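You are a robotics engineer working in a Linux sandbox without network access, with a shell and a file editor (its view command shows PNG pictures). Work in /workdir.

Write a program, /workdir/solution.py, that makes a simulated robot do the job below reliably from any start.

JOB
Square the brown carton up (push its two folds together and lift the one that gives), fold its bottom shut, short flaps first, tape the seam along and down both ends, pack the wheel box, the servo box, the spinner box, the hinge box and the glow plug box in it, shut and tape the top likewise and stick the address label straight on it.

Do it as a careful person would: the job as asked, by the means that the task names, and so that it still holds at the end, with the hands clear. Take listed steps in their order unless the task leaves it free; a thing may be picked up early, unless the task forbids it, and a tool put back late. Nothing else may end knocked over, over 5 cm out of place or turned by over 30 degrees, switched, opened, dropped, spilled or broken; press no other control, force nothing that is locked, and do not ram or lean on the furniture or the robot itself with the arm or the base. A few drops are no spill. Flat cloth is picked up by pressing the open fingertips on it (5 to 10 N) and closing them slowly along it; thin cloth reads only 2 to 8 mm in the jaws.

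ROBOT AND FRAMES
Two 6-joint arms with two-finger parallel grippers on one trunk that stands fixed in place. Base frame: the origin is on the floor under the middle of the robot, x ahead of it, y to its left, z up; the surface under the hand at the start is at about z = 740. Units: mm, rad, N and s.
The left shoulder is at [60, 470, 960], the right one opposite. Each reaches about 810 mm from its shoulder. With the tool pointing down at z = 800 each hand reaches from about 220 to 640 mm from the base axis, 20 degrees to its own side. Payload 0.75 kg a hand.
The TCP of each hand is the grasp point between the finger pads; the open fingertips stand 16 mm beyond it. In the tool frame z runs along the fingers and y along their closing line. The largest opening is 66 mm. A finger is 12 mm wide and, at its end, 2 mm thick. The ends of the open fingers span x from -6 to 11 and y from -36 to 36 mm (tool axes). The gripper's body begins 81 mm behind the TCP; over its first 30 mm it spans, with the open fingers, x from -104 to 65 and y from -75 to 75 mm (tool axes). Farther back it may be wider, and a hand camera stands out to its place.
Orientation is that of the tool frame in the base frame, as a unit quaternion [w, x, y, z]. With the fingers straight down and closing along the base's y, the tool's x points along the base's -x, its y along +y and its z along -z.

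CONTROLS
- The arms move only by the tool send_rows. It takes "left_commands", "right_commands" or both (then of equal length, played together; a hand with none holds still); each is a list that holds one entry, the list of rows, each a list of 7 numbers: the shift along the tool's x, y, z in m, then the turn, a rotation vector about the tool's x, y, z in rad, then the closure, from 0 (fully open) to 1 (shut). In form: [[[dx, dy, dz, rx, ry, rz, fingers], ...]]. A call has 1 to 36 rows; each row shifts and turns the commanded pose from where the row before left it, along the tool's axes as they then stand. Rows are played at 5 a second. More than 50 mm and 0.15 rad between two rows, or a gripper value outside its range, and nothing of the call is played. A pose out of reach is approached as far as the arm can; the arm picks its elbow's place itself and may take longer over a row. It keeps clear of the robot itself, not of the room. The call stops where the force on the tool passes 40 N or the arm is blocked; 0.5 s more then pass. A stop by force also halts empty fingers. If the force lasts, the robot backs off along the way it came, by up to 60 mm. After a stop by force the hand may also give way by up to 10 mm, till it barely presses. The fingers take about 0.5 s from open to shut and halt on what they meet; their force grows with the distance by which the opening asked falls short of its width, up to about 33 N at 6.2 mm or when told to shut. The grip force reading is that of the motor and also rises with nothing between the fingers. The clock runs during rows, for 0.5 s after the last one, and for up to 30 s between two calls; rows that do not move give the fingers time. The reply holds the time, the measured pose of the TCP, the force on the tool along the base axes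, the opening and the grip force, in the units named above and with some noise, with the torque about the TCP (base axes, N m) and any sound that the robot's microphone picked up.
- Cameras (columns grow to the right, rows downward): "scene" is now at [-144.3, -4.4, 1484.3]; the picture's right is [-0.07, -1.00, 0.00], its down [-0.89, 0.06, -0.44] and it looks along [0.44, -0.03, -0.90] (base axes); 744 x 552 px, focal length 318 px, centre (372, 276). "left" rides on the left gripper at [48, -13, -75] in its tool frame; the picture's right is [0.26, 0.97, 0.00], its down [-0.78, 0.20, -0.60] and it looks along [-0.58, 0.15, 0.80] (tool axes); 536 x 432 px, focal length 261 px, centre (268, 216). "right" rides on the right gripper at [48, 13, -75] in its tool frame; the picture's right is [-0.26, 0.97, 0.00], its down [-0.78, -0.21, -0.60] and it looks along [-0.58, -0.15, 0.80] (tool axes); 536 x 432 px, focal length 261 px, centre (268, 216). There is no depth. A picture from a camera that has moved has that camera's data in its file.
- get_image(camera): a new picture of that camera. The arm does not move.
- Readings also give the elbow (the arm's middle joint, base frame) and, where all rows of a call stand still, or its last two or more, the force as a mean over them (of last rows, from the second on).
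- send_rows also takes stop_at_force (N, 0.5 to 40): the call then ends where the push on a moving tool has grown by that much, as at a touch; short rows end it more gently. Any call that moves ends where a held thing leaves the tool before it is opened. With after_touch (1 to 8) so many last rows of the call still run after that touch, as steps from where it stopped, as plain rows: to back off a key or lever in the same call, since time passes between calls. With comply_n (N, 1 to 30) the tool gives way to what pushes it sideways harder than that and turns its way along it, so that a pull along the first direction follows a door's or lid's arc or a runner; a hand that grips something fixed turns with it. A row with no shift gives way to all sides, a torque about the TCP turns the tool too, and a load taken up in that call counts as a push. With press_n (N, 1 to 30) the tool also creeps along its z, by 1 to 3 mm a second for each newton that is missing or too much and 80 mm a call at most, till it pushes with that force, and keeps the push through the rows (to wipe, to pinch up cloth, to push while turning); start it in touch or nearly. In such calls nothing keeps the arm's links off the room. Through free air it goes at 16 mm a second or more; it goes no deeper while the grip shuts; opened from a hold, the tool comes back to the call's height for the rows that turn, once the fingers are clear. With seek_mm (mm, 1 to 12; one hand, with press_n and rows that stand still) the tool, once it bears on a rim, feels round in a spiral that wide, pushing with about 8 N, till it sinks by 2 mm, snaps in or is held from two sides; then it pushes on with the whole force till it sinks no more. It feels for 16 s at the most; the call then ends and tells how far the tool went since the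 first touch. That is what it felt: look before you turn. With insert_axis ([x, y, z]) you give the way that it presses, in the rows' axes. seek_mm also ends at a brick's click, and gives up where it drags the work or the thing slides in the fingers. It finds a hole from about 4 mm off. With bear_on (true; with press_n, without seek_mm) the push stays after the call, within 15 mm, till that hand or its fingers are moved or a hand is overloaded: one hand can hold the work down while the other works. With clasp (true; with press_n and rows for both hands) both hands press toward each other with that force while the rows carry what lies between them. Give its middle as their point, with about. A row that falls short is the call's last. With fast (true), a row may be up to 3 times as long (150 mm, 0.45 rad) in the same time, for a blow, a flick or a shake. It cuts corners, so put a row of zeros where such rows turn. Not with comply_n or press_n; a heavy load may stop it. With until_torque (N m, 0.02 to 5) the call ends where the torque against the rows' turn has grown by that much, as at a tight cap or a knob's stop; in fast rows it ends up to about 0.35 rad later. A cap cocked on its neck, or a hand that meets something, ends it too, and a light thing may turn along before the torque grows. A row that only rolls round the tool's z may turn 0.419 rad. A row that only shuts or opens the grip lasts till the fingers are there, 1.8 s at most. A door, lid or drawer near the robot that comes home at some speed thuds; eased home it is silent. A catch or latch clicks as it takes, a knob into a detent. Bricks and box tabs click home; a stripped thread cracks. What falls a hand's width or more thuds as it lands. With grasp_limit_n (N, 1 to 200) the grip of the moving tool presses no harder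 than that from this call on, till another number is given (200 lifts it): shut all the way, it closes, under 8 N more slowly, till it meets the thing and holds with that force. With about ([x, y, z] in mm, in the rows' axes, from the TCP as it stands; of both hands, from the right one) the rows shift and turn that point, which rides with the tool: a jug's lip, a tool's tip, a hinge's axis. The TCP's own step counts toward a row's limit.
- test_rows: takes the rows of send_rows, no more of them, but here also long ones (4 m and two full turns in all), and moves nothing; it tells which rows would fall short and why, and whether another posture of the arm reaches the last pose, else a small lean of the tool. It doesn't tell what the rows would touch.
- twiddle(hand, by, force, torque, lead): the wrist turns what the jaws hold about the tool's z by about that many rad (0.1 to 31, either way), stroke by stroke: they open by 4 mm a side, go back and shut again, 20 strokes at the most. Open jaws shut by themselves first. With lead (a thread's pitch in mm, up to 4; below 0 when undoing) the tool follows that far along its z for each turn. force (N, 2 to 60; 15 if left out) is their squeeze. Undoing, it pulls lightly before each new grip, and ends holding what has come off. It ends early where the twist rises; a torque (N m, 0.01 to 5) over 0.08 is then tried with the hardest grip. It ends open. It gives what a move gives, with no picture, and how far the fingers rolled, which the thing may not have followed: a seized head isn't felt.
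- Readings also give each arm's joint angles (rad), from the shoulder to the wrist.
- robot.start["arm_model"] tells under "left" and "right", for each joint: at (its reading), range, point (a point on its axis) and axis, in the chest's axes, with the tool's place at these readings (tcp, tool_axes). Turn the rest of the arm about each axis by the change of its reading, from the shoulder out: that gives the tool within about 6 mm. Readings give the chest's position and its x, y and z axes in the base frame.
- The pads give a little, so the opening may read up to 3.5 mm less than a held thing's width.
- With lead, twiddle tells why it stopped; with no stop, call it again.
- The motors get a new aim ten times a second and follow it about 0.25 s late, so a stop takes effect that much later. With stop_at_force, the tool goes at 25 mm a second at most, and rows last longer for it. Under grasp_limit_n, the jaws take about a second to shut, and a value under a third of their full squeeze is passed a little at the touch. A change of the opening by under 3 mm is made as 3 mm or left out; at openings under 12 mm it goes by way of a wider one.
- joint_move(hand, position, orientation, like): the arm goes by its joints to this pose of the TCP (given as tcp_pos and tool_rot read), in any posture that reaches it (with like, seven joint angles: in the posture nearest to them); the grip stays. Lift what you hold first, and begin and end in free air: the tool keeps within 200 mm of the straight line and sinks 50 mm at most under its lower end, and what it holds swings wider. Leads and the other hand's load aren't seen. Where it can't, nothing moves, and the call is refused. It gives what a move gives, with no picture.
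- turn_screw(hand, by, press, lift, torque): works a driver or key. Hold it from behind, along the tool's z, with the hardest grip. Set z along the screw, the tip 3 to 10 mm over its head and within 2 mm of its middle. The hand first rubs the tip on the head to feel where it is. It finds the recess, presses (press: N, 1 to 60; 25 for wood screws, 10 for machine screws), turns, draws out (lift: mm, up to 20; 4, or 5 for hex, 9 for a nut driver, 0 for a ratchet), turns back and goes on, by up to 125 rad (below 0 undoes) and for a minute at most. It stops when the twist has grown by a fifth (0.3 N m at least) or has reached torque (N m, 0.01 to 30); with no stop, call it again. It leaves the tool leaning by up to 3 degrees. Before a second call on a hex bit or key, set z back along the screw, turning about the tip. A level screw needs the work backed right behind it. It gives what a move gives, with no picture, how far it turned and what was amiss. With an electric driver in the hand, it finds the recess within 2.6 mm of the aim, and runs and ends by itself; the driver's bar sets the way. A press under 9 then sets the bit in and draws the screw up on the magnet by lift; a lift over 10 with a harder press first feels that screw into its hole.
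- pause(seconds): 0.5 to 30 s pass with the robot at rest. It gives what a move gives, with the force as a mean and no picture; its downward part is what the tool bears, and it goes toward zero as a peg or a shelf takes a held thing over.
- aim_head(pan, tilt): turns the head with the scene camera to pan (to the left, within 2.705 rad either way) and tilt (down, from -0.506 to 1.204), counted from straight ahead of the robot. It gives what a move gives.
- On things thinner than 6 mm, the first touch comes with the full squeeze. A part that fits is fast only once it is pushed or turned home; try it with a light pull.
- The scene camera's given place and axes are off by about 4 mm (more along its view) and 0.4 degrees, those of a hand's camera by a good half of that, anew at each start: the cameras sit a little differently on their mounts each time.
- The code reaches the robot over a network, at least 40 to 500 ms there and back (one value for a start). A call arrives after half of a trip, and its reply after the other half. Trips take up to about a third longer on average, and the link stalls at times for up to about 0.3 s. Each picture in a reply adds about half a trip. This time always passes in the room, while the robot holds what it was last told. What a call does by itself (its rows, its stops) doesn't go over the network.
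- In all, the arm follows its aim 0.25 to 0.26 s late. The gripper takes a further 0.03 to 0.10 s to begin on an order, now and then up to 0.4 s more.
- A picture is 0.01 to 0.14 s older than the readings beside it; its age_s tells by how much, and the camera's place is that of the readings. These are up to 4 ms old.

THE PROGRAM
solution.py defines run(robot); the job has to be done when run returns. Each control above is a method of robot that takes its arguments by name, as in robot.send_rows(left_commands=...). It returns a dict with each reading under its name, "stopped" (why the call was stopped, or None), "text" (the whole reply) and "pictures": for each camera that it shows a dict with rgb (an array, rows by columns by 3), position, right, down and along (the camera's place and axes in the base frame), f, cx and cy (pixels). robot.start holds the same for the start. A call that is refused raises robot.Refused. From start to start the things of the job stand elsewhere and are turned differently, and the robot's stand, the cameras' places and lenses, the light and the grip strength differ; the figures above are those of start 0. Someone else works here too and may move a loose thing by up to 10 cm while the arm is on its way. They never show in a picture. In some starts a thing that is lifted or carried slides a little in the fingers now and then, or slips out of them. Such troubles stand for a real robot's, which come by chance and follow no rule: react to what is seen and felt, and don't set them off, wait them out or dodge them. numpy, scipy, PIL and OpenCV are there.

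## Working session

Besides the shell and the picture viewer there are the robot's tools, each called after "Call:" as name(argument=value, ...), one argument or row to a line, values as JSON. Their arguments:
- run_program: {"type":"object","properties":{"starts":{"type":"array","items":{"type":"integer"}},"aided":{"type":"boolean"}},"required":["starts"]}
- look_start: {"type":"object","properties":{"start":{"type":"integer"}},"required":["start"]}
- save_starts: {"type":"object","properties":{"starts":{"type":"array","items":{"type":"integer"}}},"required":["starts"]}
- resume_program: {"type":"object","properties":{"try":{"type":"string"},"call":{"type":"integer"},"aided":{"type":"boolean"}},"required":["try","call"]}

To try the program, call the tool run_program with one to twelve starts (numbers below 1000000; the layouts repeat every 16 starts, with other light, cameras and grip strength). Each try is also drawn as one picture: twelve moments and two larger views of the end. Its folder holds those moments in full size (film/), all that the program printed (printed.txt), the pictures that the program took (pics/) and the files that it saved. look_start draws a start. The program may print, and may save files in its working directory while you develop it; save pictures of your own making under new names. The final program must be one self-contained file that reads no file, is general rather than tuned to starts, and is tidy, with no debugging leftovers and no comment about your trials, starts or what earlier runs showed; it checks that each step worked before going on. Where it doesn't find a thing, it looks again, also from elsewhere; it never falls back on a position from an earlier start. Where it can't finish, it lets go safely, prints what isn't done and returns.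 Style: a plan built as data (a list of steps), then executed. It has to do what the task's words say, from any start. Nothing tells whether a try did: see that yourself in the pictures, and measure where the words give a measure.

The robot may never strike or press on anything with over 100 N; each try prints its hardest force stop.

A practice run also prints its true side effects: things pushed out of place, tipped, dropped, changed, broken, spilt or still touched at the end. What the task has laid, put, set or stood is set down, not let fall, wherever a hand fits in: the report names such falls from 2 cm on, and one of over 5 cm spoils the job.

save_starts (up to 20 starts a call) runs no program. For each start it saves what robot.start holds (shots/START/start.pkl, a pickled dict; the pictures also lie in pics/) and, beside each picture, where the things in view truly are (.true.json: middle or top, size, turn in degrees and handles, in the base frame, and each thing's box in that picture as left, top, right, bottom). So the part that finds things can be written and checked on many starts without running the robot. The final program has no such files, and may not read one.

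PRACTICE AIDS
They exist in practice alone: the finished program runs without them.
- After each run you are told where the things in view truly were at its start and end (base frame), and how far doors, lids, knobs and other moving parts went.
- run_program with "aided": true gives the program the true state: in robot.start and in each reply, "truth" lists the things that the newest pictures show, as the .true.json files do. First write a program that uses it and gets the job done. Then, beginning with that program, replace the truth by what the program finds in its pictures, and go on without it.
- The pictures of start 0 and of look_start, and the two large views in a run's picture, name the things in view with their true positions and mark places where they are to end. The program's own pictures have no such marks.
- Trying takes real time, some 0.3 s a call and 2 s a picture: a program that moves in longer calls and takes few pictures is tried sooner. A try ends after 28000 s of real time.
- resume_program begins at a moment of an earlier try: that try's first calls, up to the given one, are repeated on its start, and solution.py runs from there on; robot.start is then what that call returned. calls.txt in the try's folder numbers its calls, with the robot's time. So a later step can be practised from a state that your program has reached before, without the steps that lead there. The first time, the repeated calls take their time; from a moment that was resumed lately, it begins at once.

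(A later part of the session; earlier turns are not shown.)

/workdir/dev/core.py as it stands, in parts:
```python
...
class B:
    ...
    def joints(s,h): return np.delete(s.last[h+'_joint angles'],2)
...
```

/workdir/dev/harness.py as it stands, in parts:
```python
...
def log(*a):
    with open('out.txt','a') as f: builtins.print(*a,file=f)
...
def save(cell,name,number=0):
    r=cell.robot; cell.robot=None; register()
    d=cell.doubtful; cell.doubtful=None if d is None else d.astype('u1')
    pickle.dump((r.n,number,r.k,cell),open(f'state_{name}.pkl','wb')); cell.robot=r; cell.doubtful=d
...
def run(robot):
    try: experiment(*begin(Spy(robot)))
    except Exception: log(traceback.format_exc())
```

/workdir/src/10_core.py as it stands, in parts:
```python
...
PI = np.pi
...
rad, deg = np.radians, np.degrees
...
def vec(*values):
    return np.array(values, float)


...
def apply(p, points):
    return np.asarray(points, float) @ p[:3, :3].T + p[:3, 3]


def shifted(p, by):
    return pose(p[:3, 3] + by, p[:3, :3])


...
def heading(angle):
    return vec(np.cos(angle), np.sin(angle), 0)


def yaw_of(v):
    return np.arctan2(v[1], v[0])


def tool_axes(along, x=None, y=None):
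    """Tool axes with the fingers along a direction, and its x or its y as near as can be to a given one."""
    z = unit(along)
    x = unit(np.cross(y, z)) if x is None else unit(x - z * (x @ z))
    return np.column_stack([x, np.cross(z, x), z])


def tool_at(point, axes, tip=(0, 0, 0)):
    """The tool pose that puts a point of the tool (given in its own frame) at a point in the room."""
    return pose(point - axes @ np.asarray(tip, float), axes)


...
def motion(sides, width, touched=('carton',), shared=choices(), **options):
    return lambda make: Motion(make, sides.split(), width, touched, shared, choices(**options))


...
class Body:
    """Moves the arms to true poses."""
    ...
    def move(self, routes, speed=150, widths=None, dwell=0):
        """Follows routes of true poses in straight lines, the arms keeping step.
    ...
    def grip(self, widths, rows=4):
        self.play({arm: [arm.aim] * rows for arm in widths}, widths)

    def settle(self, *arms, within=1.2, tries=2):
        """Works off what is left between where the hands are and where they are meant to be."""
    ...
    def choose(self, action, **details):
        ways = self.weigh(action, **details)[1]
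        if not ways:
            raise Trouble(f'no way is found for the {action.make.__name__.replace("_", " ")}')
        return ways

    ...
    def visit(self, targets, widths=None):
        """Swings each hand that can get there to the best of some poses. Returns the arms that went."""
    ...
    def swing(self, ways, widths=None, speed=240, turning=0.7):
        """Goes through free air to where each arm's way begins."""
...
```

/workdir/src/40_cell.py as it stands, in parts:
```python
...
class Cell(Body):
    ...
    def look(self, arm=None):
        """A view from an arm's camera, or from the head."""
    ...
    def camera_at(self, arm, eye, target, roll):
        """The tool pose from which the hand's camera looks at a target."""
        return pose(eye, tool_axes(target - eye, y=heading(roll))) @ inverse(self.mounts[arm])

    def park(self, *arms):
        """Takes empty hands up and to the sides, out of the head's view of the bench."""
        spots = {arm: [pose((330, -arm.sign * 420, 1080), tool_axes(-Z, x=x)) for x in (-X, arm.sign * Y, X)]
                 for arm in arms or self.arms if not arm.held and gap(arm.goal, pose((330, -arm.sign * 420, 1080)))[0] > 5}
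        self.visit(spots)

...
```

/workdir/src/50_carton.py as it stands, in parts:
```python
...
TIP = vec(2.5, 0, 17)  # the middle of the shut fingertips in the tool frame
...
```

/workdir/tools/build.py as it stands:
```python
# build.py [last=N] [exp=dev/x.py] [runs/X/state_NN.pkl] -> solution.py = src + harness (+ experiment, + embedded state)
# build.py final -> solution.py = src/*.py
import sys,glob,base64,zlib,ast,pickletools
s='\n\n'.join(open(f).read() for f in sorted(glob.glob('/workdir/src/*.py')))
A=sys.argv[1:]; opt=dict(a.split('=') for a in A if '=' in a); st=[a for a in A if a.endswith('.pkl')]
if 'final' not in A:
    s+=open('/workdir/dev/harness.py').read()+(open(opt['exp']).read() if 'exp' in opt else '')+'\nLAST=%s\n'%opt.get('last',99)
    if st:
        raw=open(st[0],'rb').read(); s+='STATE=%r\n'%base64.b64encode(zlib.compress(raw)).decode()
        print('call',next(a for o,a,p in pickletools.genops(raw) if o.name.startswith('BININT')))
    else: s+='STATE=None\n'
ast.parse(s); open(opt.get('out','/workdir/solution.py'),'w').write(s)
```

```bash
cd /workdir; M=1 tools/brief 59 8 2 | tail -42; M=1 tools/brief 59 14 3
```

```text
 m 63 106s r[381 -247 761] e[-0.3 -0.8 0.1] 0.4 F[0 1 -4] w0.0
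 m 64 110s r[351 -149 827] e[0.2 -0.9 -2.1] 0.4 F[-1 0 -4] w0.0
 m 65 116s l[330 420 1080] e[0.1 2 5.7] 1.1 F[1 0 -3] w56.7 r[330 -420 1080] e[-2.7 1.3 0.3] 0.6 F[6 2 2] w0.0
 carton lying [372 48] az 7 corner 2 [0 -0 -0 0] sup 1.00
 way push_on_the_folds l {facing: 1, skew: 0, offset: -18} cost 4.5 slack 0.32 q5 0.38 q3 2.06 {}
 way push_on_the_folds r {facing: 1, skew: -15, offset: -18} cost 4.4 slack 0.62 q5 0.47 q3 2.04 {}
== 3 square the carton up (call 67, 116s, cpu 30)
 way push_on_the_folds l {facing: 1, skew: 0, offset: -18} cost 4.5 slack 0.32 q5 0.38 q3 2.06 {}
 way push_on_the_folds r {facing: 1, skew: -15, offset: -18} cost 4.4 slack 0.62 q5 0.47 q3 2.04 {}
 m 68 126s r[536 -286 945] e[-3.6 1.7 -3.9] 0.5 F[1 1 1] w0.0
 m 70 133s l[328 248 816] e[3.6 0 1.8] 0.6 F[2 0 2] w0.0 r[373 -159 814] e[-0.5 -2.2 -1.2] 0.2 F[0 0 3] w0.0
 m 72 135s l[328 248 752] e[2.8 0.3 0.5] 0.8 F[-3 3 4] w0.0 r[373 -159 750] e[2 -0.2 2.2] 0.6 F[-8 -8 11] w0.0
 TEXT 73 [stopped in row 8 (left hand): the force on the tool passed its limit at 51 N (the readings are from after the stop); the commanded pose is now the measured one]
 TROUBLE a move was cut short: stopped in row 8 (left hand): the force on the tool passed its limit at 51 N (the readings are from after the stop); the commanded pose is now the measured one
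 m 73 138s l[349 68 920] e[-14 172.2 -166.7] 28.7 F[2 -1 0] w0.0 r[367 -113 901] e[10 -35.6 -141.2] 20.5 F[3 1 -1] w0.0
 m 74 140s l[332 261 848] e[4.8 2.8 6] 1.0 F[-1 -1 -5] w0.0
 m 76 142s r[373 -174 850] e[0.8 2.1 9.3] 1.5 F[5 4 -4] w0.0
 carton lying [375 49] az 7 corner 2 [0 -0 0 0] sup 1.00
 CHECK FAILED square the carton up
 way push_on_the_folds l {facing: 1, skew: 0, offset: -18} cost 2.8 slack 0.31 q5 0.38 q3 2.05 {}
 way push_on_the_folds r {facing: 1, skew: -15, offset: -18} cost 2.8 slack 0.61 q5 0.47 q3 2.03 {}
 m 79 147s l[332 250 816] e[1.6 0.2 1.6] 0.3 F[2 0 4] w0.0 r[376 -157 814] e[-1 1.6 0.8] 0.5 F[0 0 3] w0.0
 m 81 150s l[332 250 752] e[0.1 -2.6 1.2] 0.4 F[-5 4 7] w0.0 r[376 -157 750] e[1.5 1.9 2.2] 0.3 F[-5 -5 6] w0.0
 TEXT 82 [stopped in row 9 (left hand): the force on the tool passed its limit at 50 N (the readings are from after the stop); the commanded pose is now the measured one]
 TROUBLE a move was cut short: stopped in row 9 (left hand): the force on the tool passed its limit at 50 N (the readings are from after the stop); the commanded pose is now the measured one
 m 82 152s l[352 70 921] e[-15.9 172.5 -168.3] 29.1 F[0 1 1] w0.0 r[369 -112 901] e[10.4 -33.6 -141] 20.2 F[2 1 -1] w0.0
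 m 83 154s l[333 263 847] e[2.5 -1.8 5.1] 1.1 F[0 0 -5] w0.0
 m 85 157s r[376 -170 851] e[1.3 0.9 8.5] 1.3 F[5 4 -4] w0.0
 carton lying [377 52] az 7 corner 2 [0 -0 0 0] sup 1.00
 CHECK FAILED square the carton up
 way push_on_the_folds l {facing: 1, skew: 0, offset: -18} cost 2.8 slack 0.32 q5 0.39 q3 2.05 {}
 way push_on_the_folds r {facing: 1, skew: -15, offset: -18} cost 2.8 slack 0.61 q5 0.47 q3 2.01 {}
 m 88 162s l[333 252 816] e[3.7 0.1 2.8] 0.6 F[1 0 3] w0.0 r[378 -155 814] e[-1.5 -1.5 -1] 0.5 F[-1 0 2] w0.0
 m 90 164s l[333 252 752] e[1.5 0 0.9] 0.5 F[-8 5 9] w0.0 r[378 -155 750] e[1.1 0.7 2.3] 0.7 F[-8 -7 11] w0.0
 TEXT 91 [stopped in row 10 (left hand): the force on the tool passed its limit at 48 N (the readings are from after the stop); the commanded pose is now the measured one]
 TROUBLE a move was cut short: stopped in row 10 (left hand): the force on the tool passed its limit at 48 N (the readings are from after the stop); the commanded pose is now the measured one
 m 91 167s l[354 72 921] e[-16.6 170 -168.1] 29.2 F[-4 6 9] w0.0 r[372 -109 901] e[12.5 -35.8 -141.5] 20.3 F[2 0 0] w0.0
 m 92 169s l[335 262 847] e[4.5 -3.4 4] 0.9 F[0 0 -5] w0.0
 m 94 171s r[380 -170 850] e[2.1 1.8 8.8] 1.0 F[6 4 -3] w0.0
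 carton lying [379 53] az 7 corner 2 [0 -0 0 0] sup 1.00
 CHECK FAILED square the carton up
GAVE UP square the carton up a move was cut short: stopped in row 10 (left hand): the force on the tool passed its limit at 48 N (the readings are from after the stop); the commanded pose is now the measured on
== 3 square the carton up (call 35, 47s, cpu 13)
 way push_on_the_folds l {facing: 1, skew: 0, offset: 0} cost 4.5 slack 0.54 q5 0.44 q3 1.73 {}
 way push_on_the_folds r {facing: 1, skew: 0, offset: 0} cost 3.0 slack 0.25 q5 1.02 q3 1.21 {}
 m 36 60s l[564 338 978] e[-1.2 0.4 -0] 0.2 F[0 0 2] w0.0
 m 38 66s r[672 -326 1092] e[0.6 -1.3 -1.4] 0.3 F[-8 -2 0] w0.0
 m 40 70s l[411 239 816] e[-0.7 -1.3 0.6] 0.4 F[0 0 1] w0.0 r[515 -157 814] e[-0.8 -0.1 -0.9] 0.3 F[-10 -3 2] w0.0
 m 42 73s l[411 239 752] e[0.8 -1.4 0.8] 0.3 F[-4 2 3] w0.0 r[515 -157 750] e[-0.6 1.2 2.1] 0.3 F[-13 -7 8] w0.0
 m 44 85s l[457 64 921] e[0.1 1.4 -3.5] 0.6 F[1 1 -5] w0.0 r[503 -113 901] e[1.9 -2.3 -0.9] 0.4 F[1 -1 3] w0.0
 m 46 106s l[428 175 812] e[0.1 -0.8 -1] 0.4 F[5 -3 -3] w0.0 r[516 -161 928] e[-0.5 0 -5.1] 0.6 F[0 1 -5] w0.0
 carton lying [476 11] az 15 corner 86 [-0 1 0 -0] sup 0.86
== 4 stand it bottom up (call 47, 106s, cpu 14)
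 way lift_by_the_flap r {tilt: 15, lag: 17, swerve: 10, facing: -1} cost 7.6 slack 0.44 q5 0.46 q3 0.64 {}
 m 48 110s r[486 13 1009] e[-0.3 1.7 -5.8] 0.5 F[6 6 -3] w43.8
 m 50 114s r[325 -32 908] e[0.9 2.9 1] 0.3 F[0 1 2] w43.8
 m 52 116s r[369 -11 895] e[-0.4 0.4 -1.1] 0.2 F[-4 -6 2] w43.8
 m 53 117s r[369 -11 895] e[0.2 5.1 3.9] 1.5 F[-2 -3 8] w6.1
 TROUBLE the fingers have missed the flap
 m 54 119s l[420 202 900] e[-0.1 -0.2 -0.4] 0.3 F[1 -1 -4] w0.0
 m 56 122s r[369 -11 895] e[0.8 4.4 1.9] 0.6 F[0 0 2] w25.3
 m 57 124s r[333 -28 965] e[-0.1 1.1 -5] 0.6 F[2 8 -4] w25.3
 carton lying [478 2] az -74 corner 76 [-0 1 0 0] sup 0.76
 CHECK FAILED stand it bottom up
 TROUBLE no way is found for the lift by the flap
 m 60 128s l[414 230 989] e[0.2 0 0.1] 0.4 F[0 -2 -5] w0.0
 m 62 130s r[334 -27 960] e[-0.3 0.2 -0.2] 0.2 F[0 0 0] w45.4
 m 63 132s r[299 -43 1031] e[-0.7 1.2 -3.2] 0.3 F[2 6 -3] w45.4
 carton lying [373 -37] az -77 corner 79 [-0 0 0 0] sup 0.83
 CHECK FAILED stand it bottom up
 TROUBLE no way is found for the lift by the flap
 m 66 137s l[408 258 1079] e[-0.7 -0 0.6] 0.3 F[1 -1 -4] w0.0
 m 68 140s r[263 -59 1098] e[-0.5 0.3 -1.9] 0.3 F[1 0 -5] w45.3
 carton lying [322 -62] az -88 corner 80 [-0 0 0 1] sup 0.65
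 CHECK FAILED stand it bottom up
GAVE UP stand it bottom up no way is found for the lift by the flap
```

```bash
cd /workdir
cat > dev/x1.py <<'E'
def peek(cell,arm,eye,target):
    eye,target=vec(*eye),vec(*target); az=yaw_of(target-eye)
    if cell.visit({arm:[cell.camera_at(arm,eye,target,az+r) for r in(0,PI,.5,-.5,2.5,-2.5)]},{arm:66}): cell.look(arm)
    else: log('no peek',eye)
def lab(cell,tag=''):
    for a in (None,cell.left,cell.right):
        cell.look(a); t=cell.robot.truth.get('address label')
        if t and a is cell.left: log('   LABEL',tag,{k:v for k,v in t.items() if k not in('name','box')})
REC=[]
_pl=Body.play
def _rec(self,tracks,widths=None):
    _pl(self,tracks,widths)
    for a in tracks: REC.append((a.side,a.joints.copy(),a.commanded.copy(),self.robot.last[a.side+'_ft_force'],self.robot.last[a.side+'_ft_torque']))
    pickle.dump(REC,open('rec.pkl','wb'))
Body.play=_rec
@motion('right', 24, ('label',), tilt=(20, 28), swerve=(0, 15, -15, 30), facing=(1, -1))
def peeling(cell, _, tilt, swerve, facing):
    at = tool_at(vec(-40, 0, 0), tool_axes(heading(rad(swerve)) - np.tan(rad(tilt)) * Z, y=facing * Z), TIP)
    return [cell.label @ shifted(at, by) for by in ((-55, 0, 12), (0, 0, 0), (-10,0,2), (-30,0,6),(-60,0,12),(-95, 0, 25),(-95,0,100))]
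def experiment(cell,number):
    L,R=cell.arms; F=cell.carton.frame
    peek(cell,L,apply(F,(290,-20,110)),apply(F,(110,0,10)))
    peek(cell,R,apply(F,(-260,70,130)),apply(F,(-110,0,10)))
    cell.park(R); peek(cell,L,(520,-110,960),(500,-375,814))
    w=cell.choose(peeling); cell.swing(w,{R:24}); run=w[R].run; cell.settle(R); lab(cell,'before'); save(cell,'before',24)
    cell.move({R:run[1]},speed=60,dwell=1); lab(cell,'in'); cell.grip({R:0}); lab(cell,'shut')
    for k in (2,3,4,5,6): cell.move({R:run[k]},speed=40); lab(cell,k)
    save(cell,'held',24)
E
python3 tools/build.py exp=dev/x1.py runs/059_start2/state_24.pkl; cat tools/fric.py | head -30
```

```text
call 290
exec(open('dev/core.py').read().replace("def print(","def print_("))
import matplotlib; matplotlib.use('Agg'); import matplotlib.pyplot as plt
```

Call:
resume_program(
  try="059_start2",
  call=290,
  aided=true,
)

```text
start 2: the program ran to its end; ended at 755 s after 41 calls; force stops 0; side effects: sc label is still touched; picture: runs/060_start2/film.png
truly, at the start (base frame, mm): brown carton middle [420.0, -10.0, 742.0], turned -90.0 degrees; wheel box middle [407.0, 209.0, 753.0], turned 68.0 degrees; brown carton inside top [375.0, -10.0, 818.0], turned -90.0 degrees; servo box middle [318.0, 365.0, 755.0], turned -176.0 degrees; spinner box middle [278.0, 212.0, 760.0], turned 89.0 degrees; hinge box middle [498.0, 342.0, 750.0], turned -34.0 degrees; glow plug box middle [283.0, 283.0, 751.0], turned 179.0 degrees; address label middle [555.0, -375.0, 815.0], turned -90.0 degrees; brown carton front bottom flap middle [331.0, -10.0, 742.0], turned to 0.0 degrees (shut 90.0, open 0.0); brown carton left bottom flap middle [335.0, 25.0, 748.0], turned to 0.0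 degrees (shut 90.0, open 0.0); brown carton back bottom flap middle [331.0, -160.0, 751.0], turned to 0.0 degrees (shut 90.0, open 0.0); brown carton left wall middle [420.0, 25.0, 748.0], turned to 2.0 degrees (shut 90.0, open 0.0); brown carton back wall middle [420.0, -160.0, 751.0], turned to 178.0 degrees (shut 90.0, open 0.0); brown carton left top flap middle [505.0, 25.0, 748.0], turned to 0.0 degrees (shut 90.0, open 0.0); brown carton front top flap middle [509.0, -10.0, 742.0], turned to 0.0 degrees (shut 90.0, open 0.0); brown carton back top flap middle [509.0, -160.0, 751.0], turned to 0.0 degrees (shut 90.0, open 0.0)
truly, at the end (base frame, mm): brown carton middle [438.0, -32.0, 792.0], turned -48.0 degrees; address label middle [452.0, -373.0, 892.0], turned -90.0 degrees; brown carton left wall middle [308.0, -2.0, 792.0], turned to 88.5 degrees (shut 90.0, open 0.0); brown carton left top flap middle [334.0, -30.0, 838.0], turned to 91.1 degrees (shut 90.0, open 0.0); brown carton front top flap middle [410.0, -58.0, 843.0], turned to 90.4 degrees (shut 90.0, open 0.0); brown carton back top flap middle [355.0, -112.0, 843.0], turned to 90.1 degrees (shut 90.0, open 0.0); blue tape gun middle [460.0, -533.0, 769.0], turned 1.0 degrees; label feeder middle [581.0, -375.0, 777.0], turned -90.0 degrees; brown carton back wall middle [327.0, -138.0, 792.0], turned to 91.5 degrees (shut 90.0, open 0.0); carton leaflet middle [627.0, -65.0, 885.0], turned -90.0 degrees
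truly, parts that move: brown carton front bottom flap turns from 90 (shut) to 0 (open) degrees: 0 at the start, -1.5 to 90 on the way, 90 at the end; brown carton left bottom flap turns from 90 (shut) to 0 (open) degrees: 0 at the start, 0 to 148.3 on the way, 89.7 at the end; brown carton back bottom flap turns from 90 (shut) to 0 (open) degrees: 0 at the start, -5.6 to 90.3 on the way, 90 at the end; brown carton left wall turns from 90 (shut) to 0 (open) degrees: 2 at the start, 2 to 135 on the way, 88.5 at the end; brown carton back wall turns from 90 (shut) to 0 (open) degrees: 178 at the start, 45 to 178 on the way, 91.5 at the end; brown carton left top flap turns from 90 (shut) to 0 (open) degrees: 0 at the start, -1.2 to 149.5 on the way, 91.1 at the end; brown carton front top flap turns from 90 (shut) to 0 (open) degrees: 0 at the start, -41.8 to 90.4 on the way, 90.4 at the end; brown carton back top flap turns from 90 (shut) to 0 (open) degrees: 0 at the start, -45.4 to 90.3 on the way, 90.1 at the end
```

```bash
cd /workdir; M=1 tools/brief 60 2; ls runs/060_start2/*.png | xargs -n1 basename | tr '\n' ' '; cat tools/mont.py
```

```text
 m 291 716s l[249 83 853] e[-1.5 0.2 2.3] 0.2 F[0 -1 4] w66.1
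 m 293 720s r[491 -253 866] e[-0.5 6.9 4.6] 2.0 F[-7 -3 2] w65.8
 m 295 724s r[330 -420 1080] e[-0.4 6.3 4.8] 3.0 F[5 2 2] w65.8
no peek [520 -110 960]
 way peeling r {tilt: 20, swerve: 0, facing: 1} cost 2.7 slack 0.39 q5 0.83 q3 2.37 {}
 m 296 728s r[476 -336 906] e[0.9 1.8 7.4] 1.1 F[1 0 3] w23.8
 m 298 731s r[446 -374 832] e[1.7 1.5 0.5] 0.3 F[2 1 4] w23.8
 m 299 732s r[446 -374 832] e[-0.4 -1 -0.7] 0.6 F[3 1 4] w23.8
 m 300 733s r[446 -374 832] e[-0.8 -0.8 -1.7] 0.1 F[1 2 -4] w23.8
 LABEL before {centre: [555.0, -375.0, 815.0], size: [76.0, 114.0, 0.0], yaw: -90.0, tilt: 0, foot_top_z: [814.0, 816.0]}
 m 304 736s r[501 -374 820] e[-0.2 -1.5 -0.6] 0.5 F[-4 0 3] w23.8
 LABEL in {centre: [555.0, -375.0, 815.0], size: [76.0, 114.0, 0.0], yaw: -90.0, tilt: 0, foot_top_z: [814.0, 816.0]}
 m 308 739s r[501 -374 820] e[0.9 -1.4 1.4] 0.9 F[-14 -2 12] w2.0
 LABEL shut {centre: [555.0, -375.0, 817.0], size: [76.0, 114.0, 0.0], yaw: -90.0, tilt: 0, foot_top_z: [815.0, 820.0]}
 m 312 742s r[491 -374 822] e[4.1 -1.6 5.3] 1.5 F[6 0 0] w0.0
 LABEL 2 {centre: [547.0, -375.0, 826.0], size: [76.0, 114.0, 0.0], yaw: -90.0, tilt: 19, foot_top_z: [815.0, 837.0]}
 m 316 744s r[471 -374 826] e[-0.6 -1.4 -2.9] 0.5 F[3 2 -6] w0.0
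 LABEL 3 {centre: [522.0, -375.0, 819.0], size: [76.0, 114.0, 0.0], yaw: -90.0, tilt: 17, foot_top_z: [809.0, 829.0]}
 m 320 747s r[441 -374 832] e[-0.4 -2.3 0] 0.6 F[4 1 -6] w0.0
 LABEL 4 {centre: [492.0, -375.0, 823.0], size: [76.0, 114.0, 0.0], yaw: -90.0, tilt: 4, foot_top_z: [814.0, 831.0]}
 m 324 750s r[406 -374 845] e[-0.4 -1.4 -1.1] 0.5 F[3 1 -7] w0.0
 LABEL 5 {centre: [451.0, -374.0, 814.0], size: [76.0, 114.0, 0.0], yaw: -90.0, tilt: 35, foot_top_z: [785.0, 844.0]}
 m 328 754s r[406 -374 920] e[-0.8 -1 0.5] 0.5 F[0 -1 -5] w0.0
 LABEL 6 {centre: [452.0, -373.0, 892.0], size: [76.0, 114.0, 0.0], yaw: -90.0, tilt: 34, foot_top_z: [863.0, 921.0]}
film.png v077l.png v078r.png v079s.png v080l.png v081r.png v082s.png v083l.png v084r.png v085s.png v086l.png v087r.png v088s.png v089l.png v090r.png v091s.png v092l.png v093r.png v094s.png v095l.png v096r.png v097s.png v098l.png v099r.png v100s.png v101l.png v102r.png import sys,cv2,numpy as np
# usage: mont.py out cols scale files...   (file:r rotates by 180, file:x0,y0,x1,y1 crops)
out,cols,sc=sys.argv[1],int(sys.argv[2]),float(sys.argv[3])
ims=[]
for f in sys.argv[4:]:
    parts=f.split(':'); im=cv2.imread(parts[0])
    for p in parts[1:]:
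        if p=='r': im=im[::-1,::-1]
        elif p=='g': im=(255*(im/255.)**0.6).astype(np.uint8)
        else:
            x0,y0,x1,y1=map(int,p.split(',')); im=im[y0:y1,x0:x1]
    im=cv2.resize(np.ascontiguousarray(im),None,fx=sc,fy=sc,interpolation=cv2.INTER_CUBIC if sc>1 else cv2.INTER_AREA)
    cv2.putText(im,parts[0].split('/')[-1][:-4],(3,14),cv2.FONT_HERSHEY_SIMPLEX,0.5,(0,255,255),1)
    ims.append(im)
H=max(i.shape[0] for i in ims);W=max(i.shape[1] for i in ims)
rows=(len(ims)+cols-1)//cols
M=np.zeros((rows*H,cols*W,3),np.uint8)
for k,i in enumerate(ims): M[k//cols*H:k//cols*H+i.shape[0],k%cols*W:k%cols*W+i.shape[1]]=i
cv2.imwrite(out,M)
```

```bash
cd /workdir && ls && wc -l src/*.py && ls runs | tail -8
```

```text
dev
pics
runs
shots
solution.py
src
start0
tools
v
  568 src/10_core.py
  377 src/20_sight.py
  113 src/30_finders.py
  200 src/40_cell.py
  323 src/50_carton.py
  152 src/60_tape.py
  191 src/70_boxes.py
   53 src/90_plan.py
 1977 total
058_start5
058_start6
058_start8
058_start9
059_start14
059_start2
059_start8
060_start2
```

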